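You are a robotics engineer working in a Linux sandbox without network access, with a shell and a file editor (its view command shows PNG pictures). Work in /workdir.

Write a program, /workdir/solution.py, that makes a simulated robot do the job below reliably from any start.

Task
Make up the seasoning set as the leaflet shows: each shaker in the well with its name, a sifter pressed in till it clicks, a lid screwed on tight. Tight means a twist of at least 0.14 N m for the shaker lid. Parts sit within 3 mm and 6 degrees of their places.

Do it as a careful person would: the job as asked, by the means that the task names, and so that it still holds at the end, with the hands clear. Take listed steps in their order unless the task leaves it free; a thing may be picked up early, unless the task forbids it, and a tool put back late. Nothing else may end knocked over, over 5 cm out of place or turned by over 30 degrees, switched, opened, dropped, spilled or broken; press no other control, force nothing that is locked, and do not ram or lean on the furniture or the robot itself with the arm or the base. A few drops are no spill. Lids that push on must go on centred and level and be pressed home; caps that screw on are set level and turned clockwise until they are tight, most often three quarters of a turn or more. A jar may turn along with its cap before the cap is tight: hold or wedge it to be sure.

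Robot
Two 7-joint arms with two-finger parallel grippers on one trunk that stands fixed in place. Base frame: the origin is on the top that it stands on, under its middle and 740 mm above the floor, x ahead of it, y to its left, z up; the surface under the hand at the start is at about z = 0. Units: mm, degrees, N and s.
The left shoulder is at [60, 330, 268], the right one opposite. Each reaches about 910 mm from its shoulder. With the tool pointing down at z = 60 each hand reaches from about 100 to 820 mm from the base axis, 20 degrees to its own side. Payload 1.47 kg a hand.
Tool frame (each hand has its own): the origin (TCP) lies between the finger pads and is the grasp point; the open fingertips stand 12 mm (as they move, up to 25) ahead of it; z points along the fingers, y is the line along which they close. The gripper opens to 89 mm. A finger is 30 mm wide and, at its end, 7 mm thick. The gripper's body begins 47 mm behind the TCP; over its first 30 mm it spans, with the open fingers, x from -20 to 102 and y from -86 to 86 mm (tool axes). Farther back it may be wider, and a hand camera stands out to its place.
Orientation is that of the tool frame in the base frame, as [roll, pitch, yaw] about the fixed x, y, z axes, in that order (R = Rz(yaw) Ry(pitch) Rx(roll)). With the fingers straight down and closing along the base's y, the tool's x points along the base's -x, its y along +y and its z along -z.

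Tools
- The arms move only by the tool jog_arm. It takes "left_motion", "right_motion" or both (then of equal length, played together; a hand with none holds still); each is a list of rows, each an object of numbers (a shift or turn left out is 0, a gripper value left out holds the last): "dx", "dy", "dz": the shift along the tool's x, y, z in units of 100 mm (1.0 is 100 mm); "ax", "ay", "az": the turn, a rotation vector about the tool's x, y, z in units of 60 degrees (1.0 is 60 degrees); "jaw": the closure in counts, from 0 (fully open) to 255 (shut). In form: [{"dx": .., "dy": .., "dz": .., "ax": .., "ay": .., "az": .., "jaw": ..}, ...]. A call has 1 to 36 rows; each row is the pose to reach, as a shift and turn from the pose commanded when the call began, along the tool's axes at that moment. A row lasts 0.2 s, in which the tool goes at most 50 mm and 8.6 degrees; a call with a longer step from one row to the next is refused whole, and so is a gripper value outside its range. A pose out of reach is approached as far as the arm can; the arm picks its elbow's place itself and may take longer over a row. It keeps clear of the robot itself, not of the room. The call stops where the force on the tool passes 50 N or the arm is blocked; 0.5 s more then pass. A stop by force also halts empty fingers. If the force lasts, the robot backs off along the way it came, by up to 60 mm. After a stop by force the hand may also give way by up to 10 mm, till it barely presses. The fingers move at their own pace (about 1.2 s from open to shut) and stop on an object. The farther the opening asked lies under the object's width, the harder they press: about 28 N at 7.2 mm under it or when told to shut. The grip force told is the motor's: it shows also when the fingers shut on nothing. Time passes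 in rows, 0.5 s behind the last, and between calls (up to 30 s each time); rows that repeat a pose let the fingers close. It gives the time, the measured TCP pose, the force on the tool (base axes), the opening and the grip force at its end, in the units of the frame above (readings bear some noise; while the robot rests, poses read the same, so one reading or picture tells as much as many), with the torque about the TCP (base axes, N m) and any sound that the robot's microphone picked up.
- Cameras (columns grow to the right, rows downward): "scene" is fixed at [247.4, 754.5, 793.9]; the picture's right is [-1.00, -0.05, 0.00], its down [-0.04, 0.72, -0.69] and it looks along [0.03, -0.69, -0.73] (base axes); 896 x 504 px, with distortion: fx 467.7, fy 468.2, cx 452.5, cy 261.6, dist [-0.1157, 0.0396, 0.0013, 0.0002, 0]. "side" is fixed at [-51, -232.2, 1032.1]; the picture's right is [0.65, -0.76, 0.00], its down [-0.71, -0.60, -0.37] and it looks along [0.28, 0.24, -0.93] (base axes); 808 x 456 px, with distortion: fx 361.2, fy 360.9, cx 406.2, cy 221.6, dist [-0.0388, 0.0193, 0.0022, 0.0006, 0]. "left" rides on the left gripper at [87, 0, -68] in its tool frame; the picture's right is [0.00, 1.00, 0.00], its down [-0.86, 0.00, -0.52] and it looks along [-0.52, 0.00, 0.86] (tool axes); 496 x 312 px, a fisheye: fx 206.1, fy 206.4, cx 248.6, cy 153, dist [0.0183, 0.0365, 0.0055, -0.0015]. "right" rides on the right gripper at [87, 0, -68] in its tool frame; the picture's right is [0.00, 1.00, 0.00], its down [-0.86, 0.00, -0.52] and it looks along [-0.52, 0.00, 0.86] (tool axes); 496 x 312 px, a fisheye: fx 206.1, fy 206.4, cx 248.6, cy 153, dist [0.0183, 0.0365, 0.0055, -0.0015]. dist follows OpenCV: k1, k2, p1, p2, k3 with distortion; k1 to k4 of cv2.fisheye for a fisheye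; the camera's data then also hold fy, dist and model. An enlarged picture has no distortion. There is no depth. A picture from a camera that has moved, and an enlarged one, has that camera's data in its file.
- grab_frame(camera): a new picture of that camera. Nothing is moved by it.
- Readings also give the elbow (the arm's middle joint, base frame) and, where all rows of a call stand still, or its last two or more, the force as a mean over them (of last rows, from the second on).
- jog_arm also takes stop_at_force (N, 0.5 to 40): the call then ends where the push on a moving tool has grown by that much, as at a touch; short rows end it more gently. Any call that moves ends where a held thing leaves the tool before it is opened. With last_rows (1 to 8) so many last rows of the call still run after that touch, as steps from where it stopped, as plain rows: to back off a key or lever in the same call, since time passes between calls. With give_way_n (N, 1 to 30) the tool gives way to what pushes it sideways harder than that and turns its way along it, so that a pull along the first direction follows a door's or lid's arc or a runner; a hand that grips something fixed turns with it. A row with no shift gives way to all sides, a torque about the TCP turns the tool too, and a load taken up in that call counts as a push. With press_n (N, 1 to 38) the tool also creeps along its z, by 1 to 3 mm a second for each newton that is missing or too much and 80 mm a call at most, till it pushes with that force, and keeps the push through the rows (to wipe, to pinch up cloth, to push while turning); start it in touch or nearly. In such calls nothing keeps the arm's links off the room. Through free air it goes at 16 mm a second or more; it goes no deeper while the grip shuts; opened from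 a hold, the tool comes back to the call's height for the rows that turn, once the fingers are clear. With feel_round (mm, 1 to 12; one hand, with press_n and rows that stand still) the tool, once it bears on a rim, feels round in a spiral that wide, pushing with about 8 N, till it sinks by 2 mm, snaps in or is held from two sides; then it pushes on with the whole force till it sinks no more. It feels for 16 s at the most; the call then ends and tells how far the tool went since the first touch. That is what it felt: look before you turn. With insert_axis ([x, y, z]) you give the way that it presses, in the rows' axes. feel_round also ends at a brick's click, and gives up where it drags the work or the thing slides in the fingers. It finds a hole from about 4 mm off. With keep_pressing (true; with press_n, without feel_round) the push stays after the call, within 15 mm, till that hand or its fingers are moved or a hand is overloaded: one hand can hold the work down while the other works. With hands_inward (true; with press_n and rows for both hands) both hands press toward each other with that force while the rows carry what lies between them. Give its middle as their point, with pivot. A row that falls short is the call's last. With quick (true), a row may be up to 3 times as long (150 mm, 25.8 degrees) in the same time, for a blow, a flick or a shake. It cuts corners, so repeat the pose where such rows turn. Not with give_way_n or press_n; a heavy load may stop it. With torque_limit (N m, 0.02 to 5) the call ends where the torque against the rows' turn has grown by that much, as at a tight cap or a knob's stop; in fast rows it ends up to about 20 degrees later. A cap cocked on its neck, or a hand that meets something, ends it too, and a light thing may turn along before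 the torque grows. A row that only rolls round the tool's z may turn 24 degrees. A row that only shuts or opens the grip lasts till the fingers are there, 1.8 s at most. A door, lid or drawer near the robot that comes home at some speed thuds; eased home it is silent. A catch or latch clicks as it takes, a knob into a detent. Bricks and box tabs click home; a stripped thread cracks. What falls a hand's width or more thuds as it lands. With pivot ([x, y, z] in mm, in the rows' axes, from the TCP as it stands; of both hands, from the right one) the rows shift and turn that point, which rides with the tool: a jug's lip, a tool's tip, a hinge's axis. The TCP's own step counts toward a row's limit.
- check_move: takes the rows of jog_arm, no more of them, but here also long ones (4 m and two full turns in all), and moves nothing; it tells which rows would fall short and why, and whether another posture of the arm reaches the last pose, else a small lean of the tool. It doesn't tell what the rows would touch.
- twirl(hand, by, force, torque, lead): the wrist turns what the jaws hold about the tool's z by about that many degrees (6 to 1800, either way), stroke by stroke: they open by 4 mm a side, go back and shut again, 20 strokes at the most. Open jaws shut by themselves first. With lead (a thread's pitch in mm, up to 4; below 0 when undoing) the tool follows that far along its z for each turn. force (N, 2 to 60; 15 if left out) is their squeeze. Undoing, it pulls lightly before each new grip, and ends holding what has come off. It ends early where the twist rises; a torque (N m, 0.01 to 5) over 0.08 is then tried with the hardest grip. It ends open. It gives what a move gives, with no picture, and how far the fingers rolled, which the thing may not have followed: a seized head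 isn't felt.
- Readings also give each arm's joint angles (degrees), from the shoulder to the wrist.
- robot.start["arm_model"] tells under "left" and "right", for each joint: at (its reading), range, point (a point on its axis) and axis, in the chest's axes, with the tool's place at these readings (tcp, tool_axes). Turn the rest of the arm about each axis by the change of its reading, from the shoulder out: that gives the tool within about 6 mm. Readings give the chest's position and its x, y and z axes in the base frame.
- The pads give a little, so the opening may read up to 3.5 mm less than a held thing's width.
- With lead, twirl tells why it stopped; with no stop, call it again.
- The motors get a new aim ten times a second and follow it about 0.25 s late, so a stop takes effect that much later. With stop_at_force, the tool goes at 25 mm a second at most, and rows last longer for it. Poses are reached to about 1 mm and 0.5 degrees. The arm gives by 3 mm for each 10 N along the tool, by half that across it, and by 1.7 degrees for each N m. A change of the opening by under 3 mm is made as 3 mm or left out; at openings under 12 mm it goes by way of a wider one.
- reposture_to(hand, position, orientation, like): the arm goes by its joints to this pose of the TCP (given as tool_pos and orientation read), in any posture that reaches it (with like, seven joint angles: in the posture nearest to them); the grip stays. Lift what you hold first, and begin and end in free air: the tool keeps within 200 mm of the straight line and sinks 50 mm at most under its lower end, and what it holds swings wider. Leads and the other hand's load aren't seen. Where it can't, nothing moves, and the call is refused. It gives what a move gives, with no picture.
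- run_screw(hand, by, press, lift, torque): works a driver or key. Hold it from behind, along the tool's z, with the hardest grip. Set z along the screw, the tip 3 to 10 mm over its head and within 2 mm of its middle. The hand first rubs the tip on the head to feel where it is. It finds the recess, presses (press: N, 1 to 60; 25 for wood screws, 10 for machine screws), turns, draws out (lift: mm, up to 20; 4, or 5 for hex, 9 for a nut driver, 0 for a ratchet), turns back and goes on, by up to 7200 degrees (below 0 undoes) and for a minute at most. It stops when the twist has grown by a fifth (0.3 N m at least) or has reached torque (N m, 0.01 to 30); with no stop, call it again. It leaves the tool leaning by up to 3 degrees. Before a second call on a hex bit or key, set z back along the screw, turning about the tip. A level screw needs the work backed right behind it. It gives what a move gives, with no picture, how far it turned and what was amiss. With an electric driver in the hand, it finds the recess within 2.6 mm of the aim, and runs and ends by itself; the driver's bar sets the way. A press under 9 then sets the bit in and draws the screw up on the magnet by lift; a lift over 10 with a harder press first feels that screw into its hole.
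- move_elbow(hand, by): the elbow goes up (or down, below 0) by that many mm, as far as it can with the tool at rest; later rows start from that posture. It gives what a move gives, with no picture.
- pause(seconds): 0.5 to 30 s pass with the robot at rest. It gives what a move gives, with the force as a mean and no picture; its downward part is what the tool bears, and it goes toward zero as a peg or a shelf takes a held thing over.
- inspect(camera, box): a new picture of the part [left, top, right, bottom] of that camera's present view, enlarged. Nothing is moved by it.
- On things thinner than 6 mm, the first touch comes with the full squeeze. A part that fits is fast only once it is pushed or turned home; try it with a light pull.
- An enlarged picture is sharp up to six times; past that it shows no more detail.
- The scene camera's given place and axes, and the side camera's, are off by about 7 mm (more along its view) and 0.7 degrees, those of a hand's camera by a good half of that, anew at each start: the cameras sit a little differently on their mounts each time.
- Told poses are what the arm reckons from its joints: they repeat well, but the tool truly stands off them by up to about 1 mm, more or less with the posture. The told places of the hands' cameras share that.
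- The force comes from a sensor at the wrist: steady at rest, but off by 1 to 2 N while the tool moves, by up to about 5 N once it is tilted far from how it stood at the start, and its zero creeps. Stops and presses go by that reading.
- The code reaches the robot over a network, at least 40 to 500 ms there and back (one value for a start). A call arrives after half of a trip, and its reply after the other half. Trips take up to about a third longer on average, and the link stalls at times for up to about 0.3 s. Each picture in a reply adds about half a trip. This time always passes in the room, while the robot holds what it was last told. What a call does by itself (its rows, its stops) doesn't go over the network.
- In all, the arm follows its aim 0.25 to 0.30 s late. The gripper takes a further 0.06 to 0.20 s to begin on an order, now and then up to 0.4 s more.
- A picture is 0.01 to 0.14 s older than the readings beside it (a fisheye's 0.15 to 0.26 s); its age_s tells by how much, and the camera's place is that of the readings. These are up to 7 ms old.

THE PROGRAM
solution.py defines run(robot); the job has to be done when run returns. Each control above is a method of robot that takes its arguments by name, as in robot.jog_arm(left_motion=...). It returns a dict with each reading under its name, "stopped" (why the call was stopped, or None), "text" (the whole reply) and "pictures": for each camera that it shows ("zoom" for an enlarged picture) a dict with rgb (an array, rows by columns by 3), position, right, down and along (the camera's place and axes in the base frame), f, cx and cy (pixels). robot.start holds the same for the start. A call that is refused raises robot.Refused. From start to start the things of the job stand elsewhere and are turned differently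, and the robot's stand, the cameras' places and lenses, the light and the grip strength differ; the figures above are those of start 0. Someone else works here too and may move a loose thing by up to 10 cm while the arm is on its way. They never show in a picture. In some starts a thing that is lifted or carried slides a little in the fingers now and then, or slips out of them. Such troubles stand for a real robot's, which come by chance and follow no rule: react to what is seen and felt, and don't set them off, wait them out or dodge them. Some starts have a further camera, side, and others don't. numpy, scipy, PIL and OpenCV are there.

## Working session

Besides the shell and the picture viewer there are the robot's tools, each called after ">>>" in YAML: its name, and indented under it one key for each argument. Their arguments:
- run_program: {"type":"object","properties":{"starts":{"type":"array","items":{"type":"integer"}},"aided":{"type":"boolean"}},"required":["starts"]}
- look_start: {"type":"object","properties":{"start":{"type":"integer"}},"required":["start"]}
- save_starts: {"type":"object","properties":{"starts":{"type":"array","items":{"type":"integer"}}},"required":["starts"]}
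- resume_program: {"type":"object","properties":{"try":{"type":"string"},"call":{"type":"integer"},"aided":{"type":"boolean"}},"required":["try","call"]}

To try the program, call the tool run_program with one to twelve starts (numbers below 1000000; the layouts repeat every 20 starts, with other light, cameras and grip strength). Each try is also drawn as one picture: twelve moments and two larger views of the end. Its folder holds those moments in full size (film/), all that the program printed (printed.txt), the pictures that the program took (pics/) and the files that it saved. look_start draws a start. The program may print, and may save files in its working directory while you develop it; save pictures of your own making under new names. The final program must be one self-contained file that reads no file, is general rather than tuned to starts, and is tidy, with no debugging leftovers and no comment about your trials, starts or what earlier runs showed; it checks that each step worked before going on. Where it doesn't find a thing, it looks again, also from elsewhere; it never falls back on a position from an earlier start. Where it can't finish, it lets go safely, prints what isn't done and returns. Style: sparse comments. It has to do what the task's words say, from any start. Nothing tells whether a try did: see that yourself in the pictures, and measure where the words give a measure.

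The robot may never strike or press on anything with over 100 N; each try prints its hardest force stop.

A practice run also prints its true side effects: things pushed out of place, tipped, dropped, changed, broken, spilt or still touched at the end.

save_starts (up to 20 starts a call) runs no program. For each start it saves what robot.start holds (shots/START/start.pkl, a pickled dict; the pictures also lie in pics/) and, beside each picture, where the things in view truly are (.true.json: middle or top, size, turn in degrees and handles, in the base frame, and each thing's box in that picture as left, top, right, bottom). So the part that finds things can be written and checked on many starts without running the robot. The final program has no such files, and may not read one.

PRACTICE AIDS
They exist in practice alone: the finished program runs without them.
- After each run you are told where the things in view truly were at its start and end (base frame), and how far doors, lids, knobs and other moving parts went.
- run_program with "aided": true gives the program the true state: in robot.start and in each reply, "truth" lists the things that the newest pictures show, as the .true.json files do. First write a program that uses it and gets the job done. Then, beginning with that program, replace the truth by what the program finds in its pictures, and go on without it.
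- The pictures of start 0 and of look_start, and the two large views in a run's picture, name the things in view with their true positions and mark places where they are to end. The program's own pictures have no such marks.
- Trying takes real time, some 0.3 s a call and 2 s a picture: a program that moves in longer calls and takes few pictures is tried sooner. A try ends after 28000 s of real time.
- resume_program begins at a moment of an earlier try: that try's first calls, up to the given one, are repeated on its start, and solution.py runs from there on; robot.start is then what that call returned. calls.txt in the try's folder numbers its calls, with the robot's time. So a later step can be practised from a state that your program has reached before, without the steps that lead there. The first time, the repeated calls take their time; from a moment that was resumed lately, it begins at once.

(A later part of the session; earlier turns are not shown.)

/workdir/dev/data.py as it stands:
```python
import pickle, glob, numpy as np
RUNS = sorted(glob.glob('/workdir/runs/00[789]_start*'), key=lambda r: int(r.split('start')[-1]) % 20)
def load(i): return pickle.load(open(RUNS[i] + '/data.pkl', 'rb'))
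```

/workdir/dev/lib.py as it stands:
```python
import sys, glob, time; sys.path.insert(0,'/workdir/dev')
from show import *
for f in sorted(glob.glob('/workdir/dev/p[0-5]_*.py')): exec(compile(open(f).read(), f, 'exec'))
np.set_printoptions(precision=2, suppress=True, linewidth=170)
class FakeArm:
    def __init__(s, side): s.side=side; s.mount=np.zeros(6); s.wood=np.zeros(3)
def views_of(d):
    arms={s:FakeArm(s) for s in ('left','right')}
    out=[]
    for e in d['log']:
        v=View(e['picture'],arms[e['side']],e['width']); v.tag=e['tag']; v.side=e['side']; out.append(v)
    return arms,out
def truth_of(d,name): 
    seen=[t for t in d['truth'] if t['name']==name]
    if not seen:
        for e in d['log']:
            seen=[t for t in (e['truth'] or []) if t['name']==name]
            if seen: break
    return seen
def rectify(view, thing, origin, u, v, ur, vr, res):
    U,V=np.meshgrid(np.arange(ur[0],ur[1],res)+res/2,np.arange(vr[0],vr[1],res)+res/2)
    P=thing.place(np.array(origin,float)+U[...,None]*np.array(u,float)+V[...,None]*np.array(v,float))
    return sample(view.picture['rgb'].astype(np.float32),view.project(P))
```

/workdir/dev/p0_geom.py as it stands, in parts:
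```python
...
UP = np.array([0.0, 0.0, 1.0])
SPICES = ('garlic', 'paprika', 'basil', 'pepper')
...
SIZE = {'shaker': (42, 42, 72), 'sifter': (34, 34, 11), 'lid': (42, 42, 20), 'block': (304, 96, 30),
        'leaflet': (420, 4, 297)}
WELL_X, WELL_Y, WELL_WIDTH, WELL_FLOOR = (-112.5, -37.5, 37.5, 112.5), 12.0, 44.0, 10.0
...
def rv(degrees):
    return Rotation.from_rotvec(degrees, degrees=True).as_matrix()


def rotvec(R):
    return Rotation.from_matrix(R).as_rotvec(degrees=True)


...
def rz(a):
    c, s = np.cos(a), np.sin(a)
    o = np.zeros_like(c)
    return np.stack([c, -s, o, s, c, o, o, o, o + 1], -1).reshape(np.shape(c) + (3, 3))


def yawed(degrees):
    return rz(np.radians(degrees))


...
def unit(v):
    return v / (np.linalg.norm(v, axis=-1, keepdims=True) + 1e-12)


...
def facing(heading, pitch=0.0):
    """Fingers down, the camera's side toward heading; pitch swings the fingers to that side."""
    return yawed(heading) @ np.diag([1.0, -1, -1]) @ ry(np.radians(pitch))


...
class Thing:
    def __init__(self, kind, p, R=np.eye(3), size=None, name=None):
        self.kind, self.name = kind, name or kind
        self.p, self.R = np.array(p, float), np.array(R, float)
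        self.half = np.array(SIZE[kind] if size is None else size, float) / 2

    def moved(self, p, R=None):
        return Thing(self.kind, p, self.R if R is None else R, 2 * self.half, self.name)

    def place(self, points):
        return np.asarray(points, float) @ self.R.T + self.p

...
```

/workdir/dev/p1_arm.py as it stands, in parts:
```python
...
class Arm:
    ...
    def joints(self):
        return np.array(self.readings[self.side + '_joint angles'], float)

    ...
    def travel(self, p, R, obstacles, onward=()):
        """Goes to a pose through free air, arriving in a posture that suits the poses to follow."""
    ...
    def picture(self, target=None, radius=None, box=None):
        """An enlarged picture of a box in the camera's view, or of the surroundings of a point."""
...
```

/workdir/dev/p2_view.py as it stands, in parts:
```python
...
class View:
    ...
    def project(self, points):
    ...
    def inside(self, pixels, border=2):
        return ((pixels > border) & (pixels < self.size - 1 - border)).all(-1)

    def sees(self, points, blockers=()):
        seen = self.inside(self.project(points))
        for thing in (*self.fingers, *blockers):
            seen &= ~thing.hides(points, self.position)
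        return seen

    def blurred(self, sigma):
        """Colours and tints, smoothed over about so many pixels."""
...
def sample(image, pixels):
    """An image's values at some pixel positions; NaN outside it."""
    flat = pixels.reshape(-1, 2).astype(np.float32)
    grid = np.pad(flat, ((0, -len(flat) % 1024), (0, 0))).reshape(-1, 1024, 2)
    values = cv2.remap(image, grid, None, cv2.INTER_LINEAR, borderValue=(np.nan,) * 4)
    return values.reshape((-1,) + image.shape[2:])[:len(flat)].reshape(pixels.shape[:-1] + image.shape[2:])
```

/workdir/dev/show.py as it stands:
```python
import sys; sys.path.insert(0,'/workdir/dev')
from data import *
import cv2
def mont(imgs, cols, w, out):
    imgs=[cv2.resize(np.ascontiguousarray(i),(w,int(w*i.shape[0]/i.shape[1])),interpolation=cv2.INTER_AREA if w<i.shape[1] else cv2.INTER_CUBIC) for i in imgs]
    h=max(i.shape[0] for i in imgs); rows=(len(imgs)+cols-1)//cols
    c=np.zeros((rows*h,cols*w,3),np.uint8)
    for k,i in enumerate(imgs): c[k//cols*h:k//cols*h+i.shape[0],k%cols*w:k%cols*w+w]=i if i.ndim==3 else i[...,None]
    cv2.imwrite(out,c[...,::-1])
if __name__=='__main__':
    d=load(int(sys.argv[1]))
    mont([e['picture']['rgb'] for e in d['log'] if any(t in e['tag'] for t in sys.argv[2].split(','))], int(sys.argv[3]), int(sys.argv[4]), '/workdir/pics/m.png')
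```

View /workdir/pics/m.png

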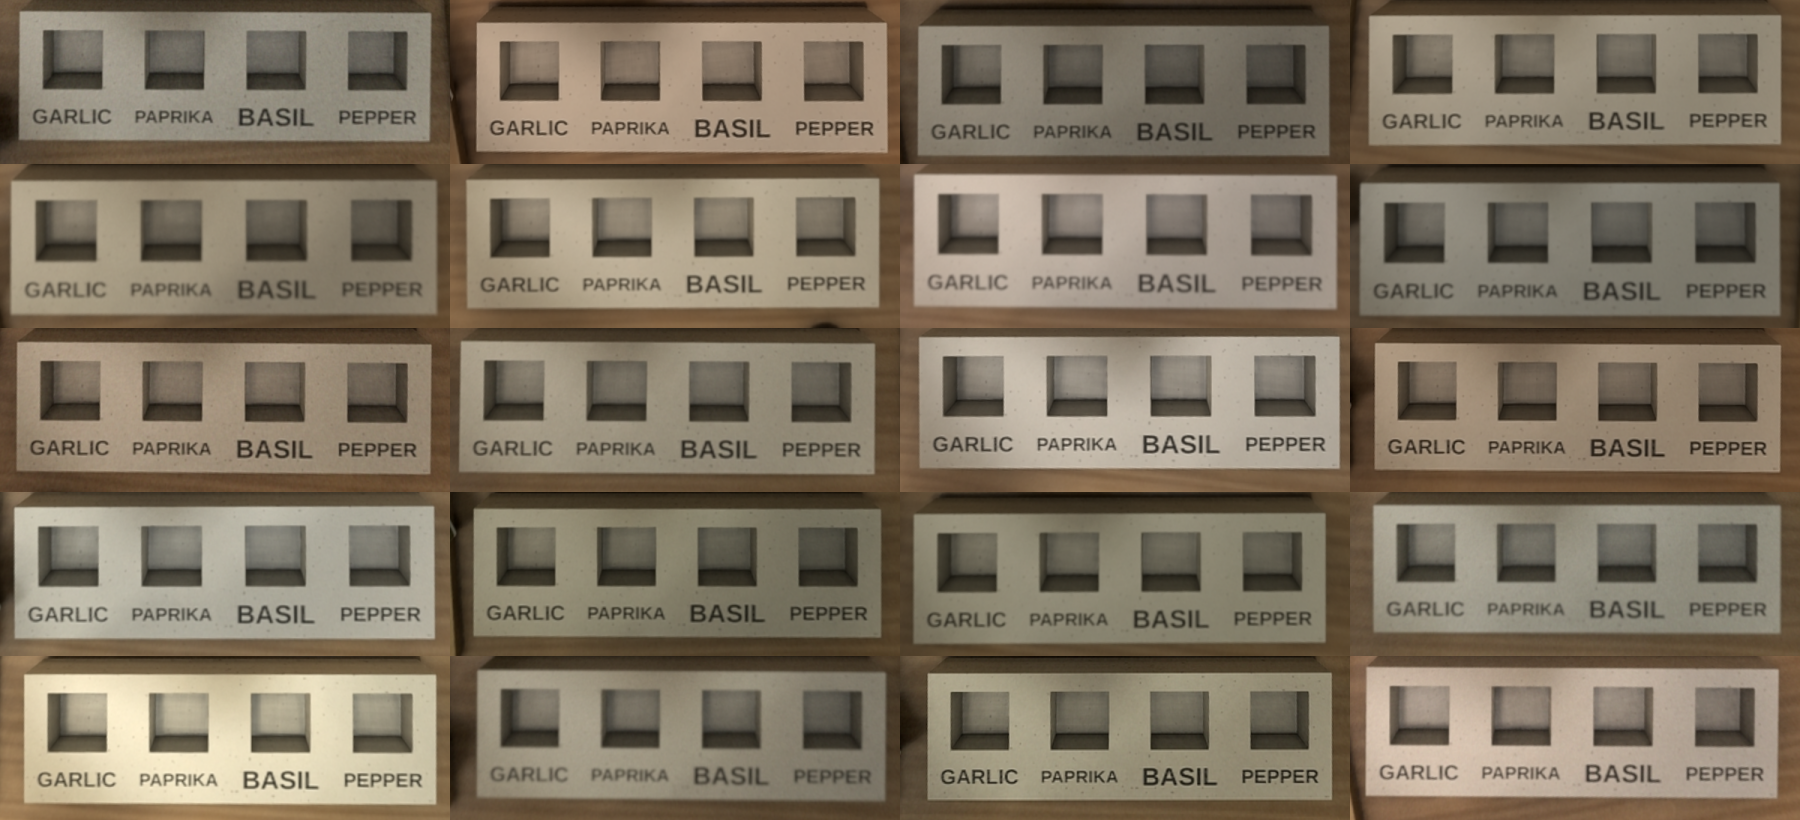

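```bash
cd /workdir && cat > dev/p3_fit.py <<'E'
# ---------------------------------------------------------------- fitting things to pictures

# How the tints fall across a border, from its inner to its outer side; 1 is a clear border.
GREY, LIGHT, PALE, HOLE, ANY = (0, 4, 0), (4, 0, 0), (2, 3, 0), (-3, 0, 0), (0, 0, 0)
BORDER = np.dtype([('at', 'f4', 3), ('out', 'f4', 3), ('face', 'f4', 3), ('key', 'f4', 3), ('room', 'f4'), ('exact', '?')])


def straight(a, b, out, face, key, room, step, exact=True):
    """A border from a to b on a face; room is how far its two sides keep their looks."""
    count = max(round(np.linalg.norm(np.subtract(b, a)) / step), 1)
    return np.array([(a + np.subtract(b, a) * (i + 0.5) / count, out, face, key, room, exact)
                     for i in range(count)], BORDER)


def circle(x, y, z, radius, key, room, count, face=UP):
    outs = rz(np.arange(count) * 2 * np.pi / count)[:, :, 0]
    return np.array([((x, y, z) + radius * out, out, face, key, room, True) for out in outs], BORDER)


def rectangle(x, y, z, length, width, key, room, step, corner=2):
    sides = []
    for turn, (a, b) in zip(rz(np.arange(4) * np.pi / 2), [(length / 2, width / 2), (width / 2, length / 2)] * 2):
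        sides.append(straight(turn @ (a, corner - b, z) + (x, y, 0), turn @ (a, b - corner, z) + (x, y, 0),
                              turn[:, 0], UP, key, room, step))
    return np.concatenate(sides)


def turned(borders, R):
    borders = borders.copy()
    for field in ('at', 'out', 'face'):
        borders[field] = borders[field] @ R.T
    return borders


BORDERS = {
    'block': np.concatenate([rectangle(0, 0, 15, 304, 96, PALE, 12, 6)]
                            + [rectangle(x, WELL_Y, 15, WELL_WIDTH, WELL_WIDTH, np.negative(LIGHT), 12, 5) for x in WELL_X]),
}


def contrast(fall, key):
    return np.where(key.any(-1), (fall * key).sum(-1), np.linalg.norm(fall * np.float32((1.5, 3, 6)), axis=-1))


def agreement(borders, views, p, R, blur):
    """For many poses, how well the pictures show borders where a thing would have them, give or take blur mm."""
    step = borders['out'] * np.minimum(blur, borders['room'])[:, None]
    sides = np.concatenate([borders['at'] - step, borders['at'] + step]).astype(np.float32)
    p, R = p.astype(np.float32), R.astype(np.float32)
    points = sides @ R.transpose(0, 2, 1) + p[:, None]
    total = np.zeros(len(p))
    for view in views:
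        near = view.inside(view.project(p), -0.3 * view.size[0])
        if near.any():
            tints = view.tints(points[near], 0.45 * min(blur, borders['room'].max()) * view.scale(p[near][0]))
            clear = contrast(tints[:, :len(borders)] - tints[:, len(borders):], borders['key'])
            eye = np.einsum('nij,ni->nj', R[near], view.position - p[near])
            facing_us = (eye @ borders['face'].T - (borders['at'] * borders['face']).sum(1)) / np.linalg.norm(eye, axis=1)[:, None]
            total[near] += np.nansum(np.clip(3 * facing_us - 0.3, 0, 1) * (clear / (1 + np.abs(clear)) - 0.2), 1)
    return total / len(borders)


def search(thing, views, spread, blurs, borders=None, count=200):
    """Moves a thing to where it agrees best with the pictures; spread is in mm and degrees, along the base's axes."""
    borders = BORDERS[thing.kind] if borders is None else borders
    random = np.random.default_rng(0)
    mean, root = np.zeros(6), np.diag(np.array(spread, float))
    for blur in blurs:
        tries = mean + random.standard_normal((count, len(root))) @ root
        tries[0] = mean
        score = agreement(borders, views, thing.p + tries[:, :3], rv(tries[:, 3:]) @ thing.R, blur)
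        best = tries[np.argsort(-score)[:count // 12]]
        root = np.vstack([(best - best.mean(0)) * 1.1 / np.sqrt(len(best)), 0.3 * np.linalg.qr(root)[1]])
        mean = best[:len(best) // 2].mean(0)
    found = thing.moved(thing.p + mean[:3], rv(mean[3:]) @ thing.R)
    found.score = score.max()
    return found


def sightings(view, thing, reach, blockers=(), borders=None):
    """Where a thing's borders lie in a picture, within reach mm: points, pixels, directions across, and clearness."""
    borders = BORDERS[thing.kind] if borders is None else borders
    points = thing.place(borders['at'])
    facing_us = (unit(view.position - points) * (borders['face'] @ thing.R.T)).sum(1)
    keep = borders['exact'] & (facing_us > 0.2) & view.sees(points, blockers)
    borders, points = borders[keep], points[keep]
    at, scale = view.project(points), view.scale(thing.p)
    along = unit(view.project(points + np.cross(borders['face'], borders['out']) @ thing.R.T) - at)
    across = view.project(points + borders['out'] @ thing.R.T) - at
    across -= along * (across * along).sum(1, keepdims=True)
    span = np.maximum(np.minimum(reach * scale, 0.7 * borders['room'] * np.linalg.norm(across, axis=1)), 2.0)
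    across = unit(across)
    sigma = max(reach * scale / 7, 1.0)
    ticks = np.linspace(-1, 1, 21)
    line = at[:, None] + across[:, None] * (span[:, None] * ticks)[..., None]
    colours = view.blurred(sigma)[0]
    inner, outer = (sum(sample(colours, line + (side * across + 2 * shift * along)[:, None] * sigma) for shift in (-1, 0, 1))
                    for side in (-1.2, 1.2))
    fall = 1.5 * (inner - outer) / np.mean(inner + outer, 1, keepdims=True) * 2 @ TINTS.T
    clear = np.nan_to_num(contrast(fall, borders['key'][:, None]))
    peaks = (clear[:, 1:-1] >= clear[:, 2:]) & (clear[:, 1:-1] > clear[:, :-2])
    best = (clear[:, 1:-1] * peaks * np.exp(-ticks[1:-1] ** 2)).argmax(1)
    row = np.arange(len(best))
    a, b, c = (clear[row, best + k] for k in range(3))
    offset = (ticks[best + 1] + 0.1 * np.clip((a - c) / (2 * (a - 2 * b + c) - 1e-9), -1, 1)) * span
    return borders['at'][:], at + across * offset[:, None], across / scale, np.clip(2 * b - 0.2, 0, 1) * peaks[row, best]


def misfit(view, thing, seen):
    local, pixels, across, _ = seen
    return ((view.project(thing.place(local)) - pixels) * across).sum(1)


def solve(misfits, weights, start, spread, tolerance):
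    """Robust least squares, with each unknown held near zero by its spread."""
    x, spread = np.array(start, float), np.array(spread, float)
    free = np.flatnonzero(spread)
    for _ in range(5):
        r = misfits(x)
        J = np.array([(misfits(x + 0.01 * np.eye(len(x))[k]) - r) / 0.01 for k in free]).T.reshape(len(r), len(free))
        w = weights / (1 + (r / tolerance) ** 2) ** 2 / 0.4 ** 2
        hold = 1 / spread[free] ** 2
        x[free] -= np.linalg.solve(J.T * w @ J + np.diag(hold), J.T * w @ r + hold * x[free])
    return x


def fit(thing, views, spread, reaches=(2.5, 1.5, 1.0), blockers=(), borders=None):
    """Lays a thing's borders onto those in the pictures. Its match is the share of them that is found in place."""
    def posed(x):
        return thing.moved(thing.p + x[:3], rv(x[3:]) @ thing.R)

    def misfits(x):
        return np.concatenate([misfit(view, posed(x), s) for view, s in zip(views, seen)])

    x = np.zeros(6)
    for reach in reaches:
        seen = [sightings(view, posed(x), reach, blockers, borders) for view in views]
        weights = np.concatenate([s[3] for s in seen])
        x = solve(misfits, weights, x, spread, 0.6 * reach)
    found = posed(x)
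    found.match = (weights * np.exp(-(misfits(x) / 0.6) ** 2)).sum() / max(len(weights), 20)
    return found


def calibrate(arm, views, block, blockers=()):
    """Finds how a hand's camera sits on its mount from several pictures of the block; gives the block's place."""
    seen = []
    for view in views:
        alone = search(block, [view], (6, 6, 5, 0, 0, 1.5), (8, 6, 4, 3, 2, 1.5))
        alone = fit(alone, [view], (9, 9, 9, 1, 1, 3), (3, 2, 1.2), blockers)
        seen.append(sightings(view, alone, 1.2, blockers))

    def misfits(x):
        arm.mount = x[:6]
        posed = block.moved(block.p + x[6:9], yawed(x[9]) @ block.R)
        return np.concatenate([misfit(view, posed, s) for view, s in zip(views, seen)])

    x = np.r_[arm.mount, np.zeros(4)]
    for tolerance in (20, 3, 1):
        x = solve(misfits, np.concatenate([s[3] for s in seen]), x, (5, 5, 5, 1, 1, 1, 20, 20, 0, 5), tolerance)
    arm.mount = x[:6]
    return fit(block.moved(block.p + x[6:9], yawed(x[9]) @ block.R), views, (3, 3, 0, 0, 0, 1), (1.5,), blockers)
E
python3 - <<'E'
s=open('/workdir/dev/p0_geom.py').read()
s=s.replace('''        self.half = np.array(SIZE[kind] if size is None else size, float) / 2
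''','''        self.half = np.array(SIZE[kind] if size is None else size, float) / 2
        self.score = self.match = 0.0
''')
open('/workdir/dev/p0_geom.py','w').write(s)
E
cat > dev/t_cal.py <<'E'
from lib import *
res={}
for i in range(20):
    d=load(i); arms,V=views_of(d); t=truth_of(d,'seasoning block')[0]
    b=Thing('block',t['centre'],yawed(t['yaw']))
    for s in arms:
        t0=time.time(); vs=[v for v in V if v.tag=='block' and v.side==s]
        f=calibrate(arms[s],vs,b)
        per=np.array([fit(f,[v],(9,9,9,0,0,3)).p-f.p for v in vs])
        print(i,s[0],len(vs),arms[s].mount,'err',f.p-b.p,round(f.yaw-b.yaw,2),'match %.2f'%f.match,'per-view',np.abs(per).max(0),'%.1fs'%(time.time()-t0))
        res[i,s]=(arms[s].mount,f.p,f.R)
pickle.dump(res,open('/workdir/dev/cal.pkl','wb'))
E
cd dev && python3 t_cal.py
```

```text
0 l 5 [-3.92  0.02 -0.74  0.46 -0.15  0.02] err [0.71 2.49 0.  ] -0.31 match 0.77 per-view [0.65 1.02 1.17] 1.1s
0 r 5 [-4.45 -1.01  3.91 -0.07 -0.13 -0.18] err [ 1.06 -2.02  0.  ] -0.28 match 0.89 per-view [0.1  0.04 0.35] 1.0s
1 l 5 [-2.03 -0.34 -5.22 -0.44  0.3   0.07] err [-1.2  -0.25  0.  ] 0.01 match 0.92 per-view [0.15 0.17 0.3 ] 1.0s
1 r 5 [-1.06  0.32 -1.32  0.   -0.29 -0.17] err [-0.5   1.87  0.  ] -0.25 match 0.89 per-view [0.24 0.21 0.37] 1.0s
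2 l 5 [-0.01 -3.56 -5.93 -0.28  0.   -0.02] err [-0.55  1.17  0.  ] -0.06 match 0.90 per-view [0.09 0.26 0.44] 1.0s
2 r 5 [-4.14 -1.82 -2.93  0.31 -0.43 -0.07] err [2.06 1.58 0.  ] -0.45 match 0.88 per-view [0.22 0.19 0.37] 1.0s
3 l 5 [-1.21  0.04 -1.13  0.2  -0.19  0.1 ] err [-0.34 -0.    0.  ] 0.13 match 0.88 per-view [0.17 0.18 0.65] 1.0s
3 r 5 [ 0.72  2.1  -2.45  0.29  0.08 -0.03] err [-1.08  2.01  0.  ] -0.08 match 0.89 per-view [0.12 0.24 0.64] 1.0s
4 l 5 [-1.38 -0.17  8.47 -0.17 -0.26  0.18] err [0.22 0.82 0.  ] 0.27 match 0.86 per-view [0.24 0.24 0.34] 1.0s
4 r 5 [ 2.84  2.4  -3.35 -0.68  0.11 -0.64] err [ 0.15 -1.08  0.  ] -0.11 match 0.89 per-view [0.31 0.39 0.61] 0.8s
5 l 5 [ 2.01 -0.4  -0.38  0.54 -0.09  0.15] err [-1.51 -1.03  0.  ] 0.35 match 0.89 per-view [0.22 0.39 0.55] 0.9s
5 r 5 [-1.36  0.58 -6.64  0.38  0.12 -0.05] err [0.32 1.79 0.  ] -0.34 match 0.87 per-view [0.12 0.18 0.21] 1.0s
6 l 5 [1.9  0.9  7.66 0.18 0.24 0.59] err [0.8  0.02 0.  ] 0.39 match 0.88 per-view [0.13 0.11 0.26] 0.9s
6 r 5 [-5.88 -3.72  1.01  0.1  -0.09 -0.13] err [-1.48  0.36  0.  ] 0.02 match 0.90 per-view [0.16 0.08 0.36] 0.9s
7 l 5 [ 2.53  0.17  3.42 -0.18 -0.03  0.37] err [-1.8   1.05  0.  ] 0.38 match 0.89 per-view [0.19 0.2  0.36] 1.0s
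7 r 5 [-2.66  1.31  8.45  0.05  0.12 -0.09] err [1.05 0.25 0.  ] 0.16 match 0.88 per-view [0.22 0.12 0.18] 1.1s
8 l 5 [-0.71 -0.75  0.33  0.33 -0.03  0.46] err [0.2  1.75 0.  ] 0.12 match 0.86 per-view [0.27 0.16 0.84] 0.9s
8 r 3 [-0.33  2.35  2.73  0.    0.07 -0.18] err [0.95 0.01 0.  ] -0.4 match 0.88 per-view [0.11 0.12 0.37] 0.6s
9 l 5 [ 3.39  4.61  1.58 -0.44 -0.36  0.3 ] err [-0.91 -0.08  0.  ] -0.04 match 0.88 per-view [0.21 0.28 0.43] 1.0s
9 r 5 [ 1.84 -2.54 -0.5   0.21 -0.05 -0.34] err [1.92 1.81 0.  ] -0.63 match 0.87 per-view [0.24 0.28 0.5 ] 1.0s
10 l 5 [-3.42  3.5   7.61  0.26 -0.13  0.89] err [-0.46  0.59  0.  ] 1.01 match 0.92 per-view [0.13 0.19 0.23] 1.1s
10 r 4 [ 0.29 -1.26 -3.36 -0.25  0.11 -0.14] err [ 1.2  -0.59  0.  ] 0.44 match 0.87 per-view [0.2  0.35 0.25] 0.7s
11 l 5 [-3.09 -0.18 -6.43  0.28 -0.06  0.38] err [-0.14  0.82  0.  ] 0.14 match 0.91 per-view [0.15 0.16 0.29] 0.9s
11 r 5 [-0.18  1.5   0.74 -0.06 -0.14 -0.3 ] err [ 0.37 -0.66  0.  ] -0.46 match 0.92 per-view [0.11 0.23 0.3 ] 0.9s
12 l 5 [ 0.47  0.91  4.72 -0.06  0.17  0.57] err [-0.05  1.39  0.  ] 0.71 match 0.91 per-view [0.09 0.13 0.15] 1.0s
12 r 5 [ 1.89  3.08  0.71  0.4  -0.32 -0.19] err [ 0.11 -1.13  0.  ] 0.35 match 0.87 per-view [0.34 0.25 0.26] 1.0s
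13 l 5 [-0.21  0.56 -5.54 -0.08  0.33 -0.04] err [0.31 0.65 0.  ] -0.17 match 0.91 per-view [0.12 0.12 0.4 ] 1.0s
13 r 5 [-4.62  0.79  3.3  -0.09 -0.1   0.21] err [ 0.53 -1.09  0.  ] -0.36 match 0.92 per-view [0.15 0.18 0.29] 1.0s
14 l 5 [ 1.62 -3.74 -4.64 -0.05 -0.24 -0.1 ] err [0.76 0.02 0.  ] 0.04 match 0.91 per-view [0.15 0.14 0.09] 1.1s
14 r 5 [-3.65  1.33 -5.55 -0.19 -0.21  0.23] err [-0.59 -1.85  0.  ] -0.19 match 0.89 per-view [0.14 0.29 0.16] 1.1s
15 l 5 [-0.52  0.71 -4.6   0.3  -0.02  0.28] err [ 0.58 -0.94  0.  ] 0.28 match 0.84 per-view [0.2  0.42 0.79] 0.9s
15 r 5 [-4.26  0.54 -0.64 -0.61 -0.34  0.09] err [-2.01 -1.05  0.  ] -0.08 match 0.92 per-view [0.14 0.17 0.3 ] 0.9s
16 l 5 [-1.72 -0.54 -2.41 -0.01  0.12  0.24] err [-0.35 -1.2   0.  ] 0.16 match 0.91 per-view [0.13 0.13 0.22] 0.9s
16 r 5 [ 1.44  1.33 -5.04  0.2   0.3  -0.38] err [-0.66  0.12  0.  ] -0.25 match 0.89 per-view [0.17 0.32 0.28] 0.9s
17 l 5 [-3.56  1.04 -4.03  0.13  0.13  0.36] err [-0.15 -0.08  0.  ] -0.04 match 0.86 per-view [0.07 0.34 0.63] 0.9s
17 r 4 [5.97 2.15 6.46 0.38 0.3  0.3 ] err [-0.51  1.34  0.  ] -0.31 match 0.89 per-view [0.11 0.17 0.43] 0.7s
18 l 5 [-2.77  2.21 -7.55 -0.14  0.06  0.11] err [-0.66 -0.24  0.  ] 0.17 match 0.86 per-view [0.35 0.25 0.49] 0.9s
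18 r 5 [-3.19 -3.3  -0.65  0.23  0.21  0.12] err [-0.02  1.57  0.  ] -0.14 match 0.87 per-view [0.29 0.2  0.24] 1.0s
19 l 5 [-0.83  0.44 -0.07  0.46 -0.23  0.39] err [0.6  0.81 0.  ] 0.07 match 0.90 per-view [0.2  0.16 0.21] 0.9s
19 r 2 [-2.81 -4.25  9.28  0.   -0.06 -0.27] err [-1.28 -1.08  0.  ] -0.33 match 0.93 per-view [0.03 0.02 0.05] 0.4s
```

```bash
cd /workdir && python3 - <<'E'
s=open('/workdir/dev/p3_fit.py').read()
s=s.replace('''BORDERS = {
''','''def shaker_borders():
    front, side = np.array([1, 0, 0]), np.array([0, 1, 0])
    face = [straight((21, -16, z), (21, 16, z), out * UP, front, PALE, room, 5)
            for z, out, room in ((10, 1, 4), (-2, -1, 4), (16, -1, 4), (-31, 1, 3))]
    for s in (-1, 1):
        face += [straight((21, 16.5 * s, -1), (21, 16.5 * s, 9), s * side, front, PALE, 2, 4),
                 straight((21, 21 * s, -32), (21, 21 * s, 16), s * side, front, ANY, 6, 8, False),
                 straight((0, 16.5 * s, 26), (0, 16.5 * s, 35), s * side, front, GREY, 6, 4, False)]
    face.append(straight((20, -17, 22), (20, 17, 22), front, UP, GREY, 6, 5, False))
    return np.concatenate([turned(np.concatenate(face), yawed(90 * k)) for k in range(4)]
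                          + [circle(0, 0, 36, 16.5, PALE, 2, 24), circle(0, 0, 36, 13.5, np.negative(LIGHT), 2, 20)])


BORDERS = {
    'shaker': shaker_borders(),
''')
open('/workdir/dev/p3_fit.py','w').write(s)
E
cat >> dev/lib.py <<'E'
CAL=pickle.load(open('/workdir/dev/cal.pkl','rb'))
def calibrated(i):
    d=load(i); arms,V=views_of(d)
    for s in arms: arms[s].mount=CAL[i,s][0].copy()
    return d,arms,V
def draw(view, things, borders=None, col=(0,255,255), img=None):
    img=(np.clip(view.picture['rgb']*(150/np.percentile(view.picture['rgb'],95)),0,255).astype(np.uint8) if img is None else img).copy()
    for t in things:
        b=BORDERS[t.kind] if borders is None else borders
        P=t.place(b['at']); ok=(unit(view.position-P)*(b['face']@t.R.T)).sum(1)>0.15
        for u,ex in zip(view.project(P[ok]),b['exact'][ok]):
            if np.abs(u).max()<2000: cv2.circle(img,tuple((u*16).round().astype(int).tolist()),28,col if ex else (255,0,255),-1,cv2.LINE_AA,4)
    return img
E
cat > dev/t_sh.py <<'E'
from lib import *
faces={n:[] for n in SPICES}; tops={n:[] for n in SPICES}; ims=[]
for i in range(20):
    d,arms,V=calibrated(i)
    for n in SPICES:
        t=truth_of(d,n+' shaker')[0]
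        if t['tilt']>3: continue
        vs=[v for v in V if v.tag==n+' shaker']
        s=Thing('shaker',t['centre'],yawed(t['yaw']))
        f=search(s,vs,(2,2,0,0,0,2),(3,2,1.5,1,1)); f=fit(f,vs,(3,3,0,0,0,3))
        if i<4: print(i,n,f.p-s.p,round(f.yaw-s.yaw,1),round(f.match,2)); ims.append(draw(vs[0],[f]))
        for v in vs:
            tops[n].append(rectify(v,f,(0,0,36),(1,0,0),(0,1,0),(-30,30),(-30,30),0.2))
            for k in range(4):
                R=yawed(90*k); g=f.moved(f.p,f.R@R)
                if unit(v.position-g.place([21,0,0]))@g.R[:,0]>0.33:
                    faces[n].append(rectify(v,g,(21,0,0),(0,1,0),(0,0,-1),(-30,30),(-40,40),0.2))
def avg(l):
    a=np.nanmean([x/np.nanmean(x) for x in l],0); return np.clip(a*110,0,255).astype(np.uint8)
F=[avg(faces[n]) for n in SPICES]; T=[avg(tops[n]) for n in SPICES]
pickle.dump((F,T),open('faces.pkl','wb'))
mont(F+T,4,400,'../pics/m.png'); mont(ims[:8],4,400,'../pics/m2.png')
a=cv2.imread('../pics/m.png')[:940]; b=cv2.imread('../pics/m2.png')[:400]; cv2.imwrite('../pics/m.png',np.vstack([a,b]))
E
cd dev && python3 t_sh.py
```

```text
0 garlic [-0.44  1.76  0.  ] 0.2 0.59
0 paprika [-0.65  2.36  0.  ] 0.3 0.63
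0 pepper [0.34 2.76 0.  ] -0.0 0.63
1 garlic [-1.11 -0.14  0.  ] -0.2 0.62
1 paprika [-0.94 -0.73  0.  ] 0.2 0.66
1 pepper [-0.49 -0.77  0.  ] 0.5 0.65
2 garlic [-1.54  1.15  0.  ] 0.6 0.6
2 paprika [-0.69  0.74  0.  ] -0.4 0.58
2 basil [-1.51  1.04  0.  ] 0.1 0.62
2 pepper [-0.88  1.16  0.  ] 0.4 0.66
3 garlic [-0.47 -0.08  0.  ] 0.4 0.59
3 paprika [-0.71 -0.09  0.  ] 0.8 0.6
3 basil [-0.69 -0.08  0.  ] 0.7 0.58
3 pepper [-0.6  -0.16  0.  ] 1.1 0.61
```

View /workdir/pics/m.png

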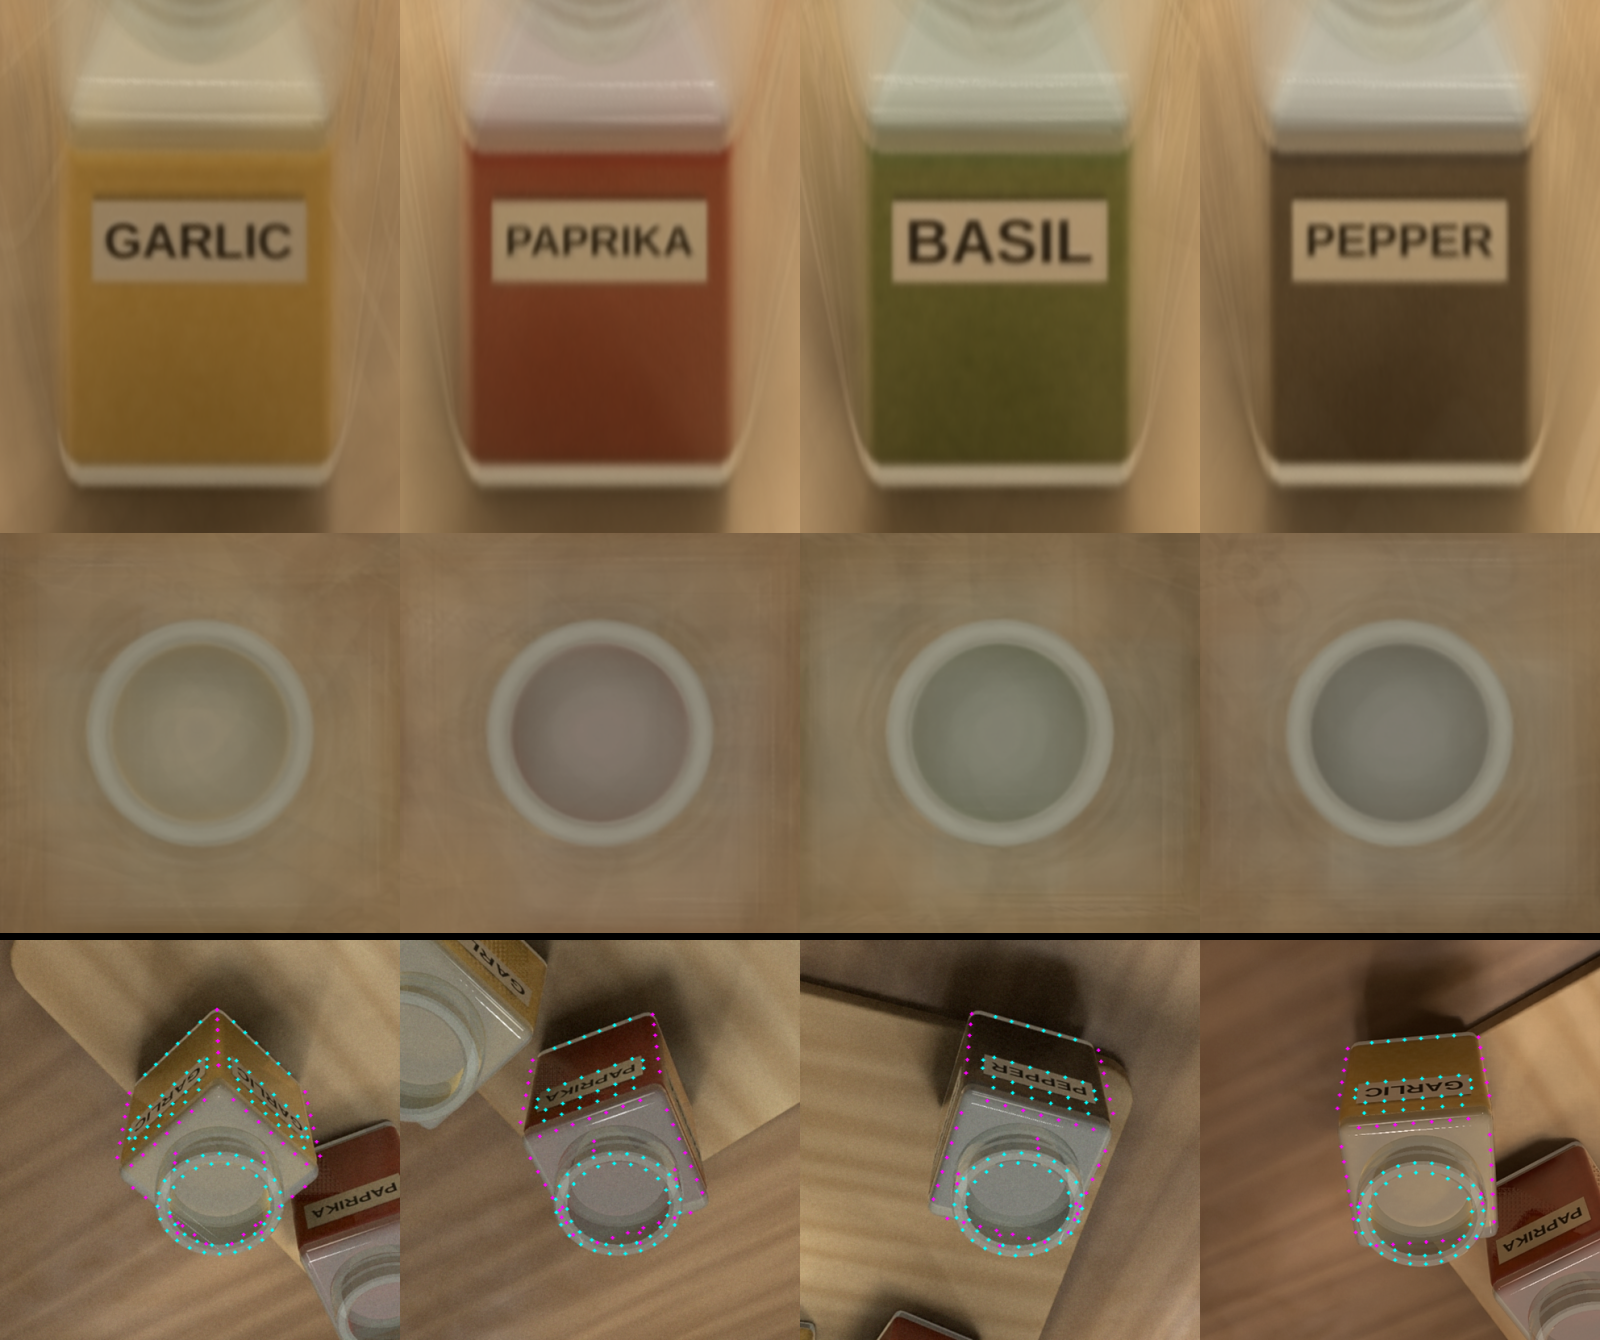

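```bash
cd /workdir && python3 - <<'E'
import sys; sys.path.insert(0,'dev')
from show import *
ims=[]
for i in (19,13,8,1):
    d=load(i); P=d['start']['pictures']; print(i,list(P), P['scene']['position']); ims.append(P['scene']['rgb'])
mont(ims,2,896,'pics/m.png')
E
```

```text
19 ['scene', 'right', 'left', 'side'] [432.  930.1 668.2]
13 ['scene', 'right', 'left', 'side'] [   2.9 -365.5  960.4]
8 ['scene', 'right', 'left', 'side'] [483.7 835.8 738.7]
1 ['scene', 'right', 'left', 'side'] [459.7 746.9 770.7]
```

View /workdir/pics/m.png

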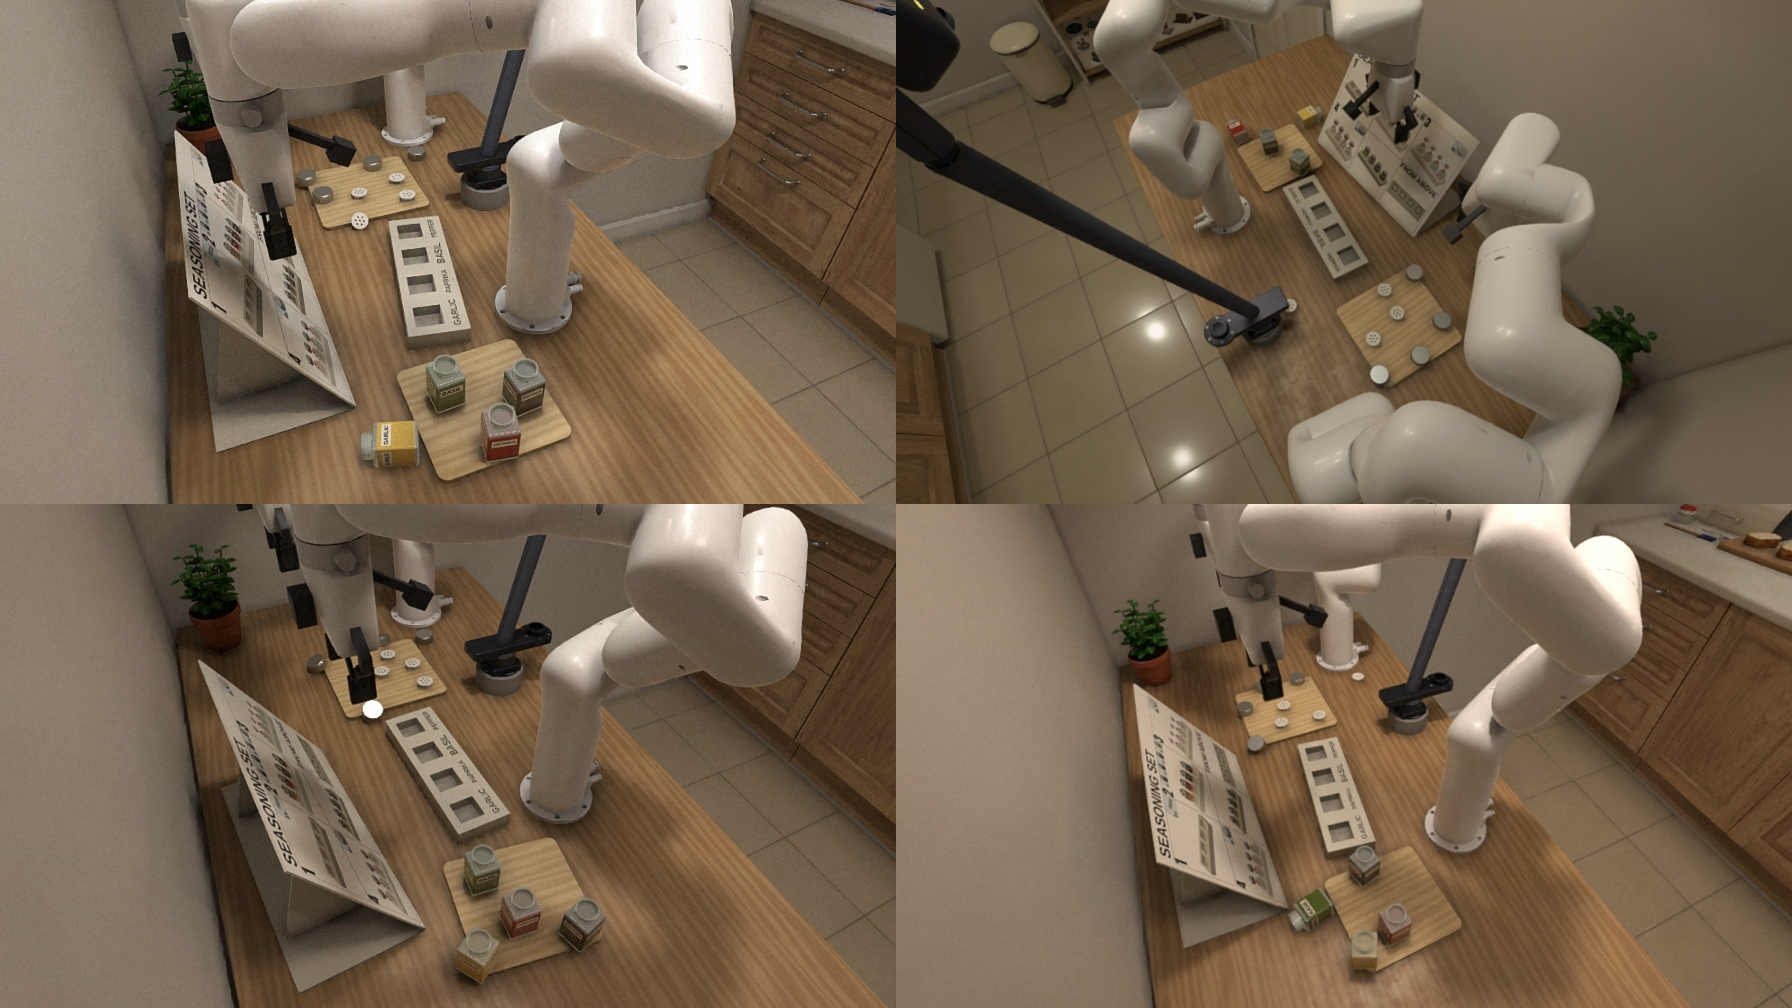

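```bash
cd /workdir && cat > dev/e_reach.py <<'E'

def run(robot):
    readings = dict(robot.start)
    L, Rr = (Arm(robot, s, readings) for s in ('left','right'))
    obs=[Thing('leaflet',[480,274,133],yawed(-84)@rv([-27,0,0]))]
    def probe(arm,p,R):
        whole=np.r_[arm.R.T@(np.array(p)-arm.p)/100, rotvec(arm.R.T@R)/60]
        r=robot.check_move(**{arm.side+'_motion':[dict(zip(('dx','dy','dz','ax','ay','az'),whole.tolist()))]})
        return r['text'].replace('\n',' | ')[:330]
    orig=Arm.call
    def call(self,control,**a):
        try: return orig(self,control,**a)
        except Trouble as e:
            print('  refused hop', self.p.round(), '->', np.round(a['position']), np.round(a['orientation']), 'from', self.joints.round(), 'like', np.round(a['like']))
            print('   ', probe(self,a['position'],Rotation.from_euler('xyz',a['orientation'],degrees=True).as_matrix()))
            raise
    Arm.call=call
    def go(arm,p,R):
        try: arm.travel(p,R,obs); print('ok',arm.side,p,arm.joints.round(),readings[arm.side+'_elbow']); return True
        except Trouble as e: print('no',arm.side,p,str(e)[:40])
    go(Rr,[440,-300,300],facing(20))
    go(L,[330,100,200],facing(-30))
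    for p,a in (([184,-48,145],-10),([163,-31,145],50),([116,-220,145],-10),([85,-215,100],0),([53,-179,100],0),([42,-217,100],0),([80,10,150],0),([105,10,150],0)):
        go(L,p,facing(a))
    go(L,[330,560,300],facing(30))
    go(Rr,[300,-150,200],facing(30))
    for p,a,t in (([105,10,150],0,0),([80,10,150],0,0),([80,10,150],0,-15),([109,-228,100],60,-25),([85,-215,100],70,-25),([53,-179,100],90,-20),([42,-217,100],90,-25),([42,-217,100],60,-35)):
        go(Rr,p,facing(a,t))
E
cat dev/p0_geom.py dev/p1_arm.py dev/p2_view.py dev/e_reach.py > solution.py
```

```text
(no output)
```

>>> run_program:
  starts: [108]

```text
start 108: the program ran to its end; ended at 46 s after 43 calls; force stops 0; side effects: none; picture: runs/010_start108/film.png
truly, at the start (base frame, mm): seasoning block middle [219.0, 202.0, 15.0], turned -87.0 degrees; garlic shaker middle [322.0, 554.0, 46.0], turned -58.0 degrees; paprika shaker middle [241.0, 523.0, 46.0], turned -4.0 degrees; basil shaker middle [259.0, 437.0, 46.0], turned -95.0 degrees; pepper shaker middle [171.0, 573.0, 46.0], turned 106.0 degrees; sifter middle [153.0, -43.0, 16.0], turned 90.0 degrees; sifter middle [153.0, -115.0, 16.0], turned 90.0 degrees; sifter middle [191.0, -169.0, 16.0], turned 14.0 degrees; sifter middle [225.0, -115.0, 16.0], turned 90.0 degrees; shaker lid middle [85.0, -215.0, 10.0], turned -155.0 degrees; shaker lid middle [345.0, -205.0, 16.0], turned 24.0 degrees; shaker lid middle [284.0, 3.0, 17.0], turned -174.0 degrees; shaker lid middle [184.0, -236.0, 16.0], turned -64.0 degrees; seasoning set leaflet middle [480.0, 274.0, 133.0], turned -84.0 degrees; lid board middle [225.0, -115.0, 5.0], turned -90.0 degrees; shaker board middle [220.0, 489.0, 5.0], turned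 -98.0 degrees
truly, at the end (base frame, mm): seasoning block middle [219.0, 202.0, 15.0], turned -87.0 degrees; garlic shaker middle [322.0, 554.0, 46.0], turned -58.0 degrees; paprika shaker middle [241.0, 523.0, 46.0], turned -4.0 degrees; basil shaker middle [259.0, 437.0, 46.0], turned -95.0 degrees; pepper shaker middle [171.0, 573.0, 46.0], turned 106.0 degrees; sifter middle [153.0, -43.0, 16.0], turned 90.0 degrees; sifter middle [153.0, -115.0, 16.0], turned 90.0 degrees; sifter middle [191.0, -169.0, 16.0], turned 14.0 degrees; sifter middle [225.0, -115.0, 16.0], turned 90.0 degrees; shaker lid middle [85.0, -215.0, 10.0], turned -155.0 degrees; shaker lid middle [345.0, -205.0, 16.0], turned 24.0 degrees; shaker lid middle [284.0, 3.0, 17.0], turned -174.0 degrees; shaker lid middle [184.0, -236.0, 16.0], turned -64.0 degrees; lid board middle [225.0, -115.0, 5.0], turned -90.0 degrees; shaker board middle [220.0, 489.0, 5.0], turned -98.0 degrees; seasoning set leaflet middle [480.0, 274.0, 133.0], turned -84.0 degrees
m would meet the other arm; short by 41.0 mm and 7.0 degrees; no clear posture reaches the last pose from here; it does with the tool turned by [-15.0, 0.0, 0.0] degrees about the base axes)
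no left [53, -179, 100] reposture_to was refused: it found no wa
  refused hop [ 147. -126.  145.] -> [  99. -174.  122.] [-180.   -0.   10.] from [ 64.   5.  16. 126.  -2.  50. 101.] like [ 76.  14.  10. 117.  -3.  48.  98.]
    every row is in reach
no left [42, -217, 100] reposture_to was refused: it found no wa
ok left [80, 10, 150] [ 81. -24.   5. 154.   3.  50.  84.] [44.9, 397.9, 557.1]
ok left [105, 10, 150] [ 83. -23.  -1. 153.  -0.  50.  82.] [53.2, 394.9, 558.1]
ok left [330, 560, 300] [-27. -25. -11. 129.  -5.  76.  -6.] [-12.9, 305.1, 555.0]
ok right [300, -150, 200] [ 16. -35.  19. 151.  12.  62.  -3.] [-66.0, -349.0, 537.0]
ok right [105, 10, 150] [ 16. -40.  63. 147.  41.  62.  50.] [-117.0, -333.0, 507.1]
ok right [80, 10, 150] [ 16. -48.  66. 146.  47.  67.  49.] [-147.9, -339.2, 481.0]
ok right [80, 10, 150] [ 20. -29.  55. 145.  42.  65.  48.] [-62.1, -328.0, 539.9]
  refused hop [ 117. -111.  124.] -> [ 109. -228.  100.] [180.  25.  60.] from [ 16. -42.  51. 157.  37.  76.   6.] like [ 11. -68.  58. 170.  39.  93. -38.]
    every row is in reach
no right [109, -228, 100] reposture_to was refused: it found no wa
  refused hop [ 117. -110.  140.] -> [  85. -215.  140.] [180.  25.  70.] from [ 12. -48.  52. 155.  39.  83.   3.] like [ 10. -85.  58. 164.  39. 110. -50.]
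    every row is in reach
no right [85, -215, 100] reposture_to was refused: it found no wa
  refused hop [ 117. -110.  175.] -> [  53. -179.  175.] [-180.   20.   90.] from [ -12.   41.  102.  133.  153.  -70. -100.] like [  -2.   37.  114.  145.  156.  -72. -136.]
    right hand would fall short: row 1 (row 1: the arm would meet the robot's body; short by 22.0 mm and 15.0 degrees; another posture of the arm reaches the last pose)
no right [53, -179, 100] reposture_to was refused: it found no wa
  refused hop [  79. -164.  137.] -> [  42. -217.  100.] [180.  25.  90.] from [  -4.   43.  104.  146.  149.  -68. -111.] like [  14.   39.   97.  154.  150.  -61. -128.]
    right hand would fall short: row 1 (row 1: the arm would meet the robot's body; short by 44.0 mm and 18.0 degrees; another posture of the arm reaches the last pose)
no right [42, -217, 100] reposture_to was refused: it found no wa
ok right [42, -217, 100] [   5.   51.   89.  150.  151.  -64. -112.] [282.0, -256.9, 452.1]
```

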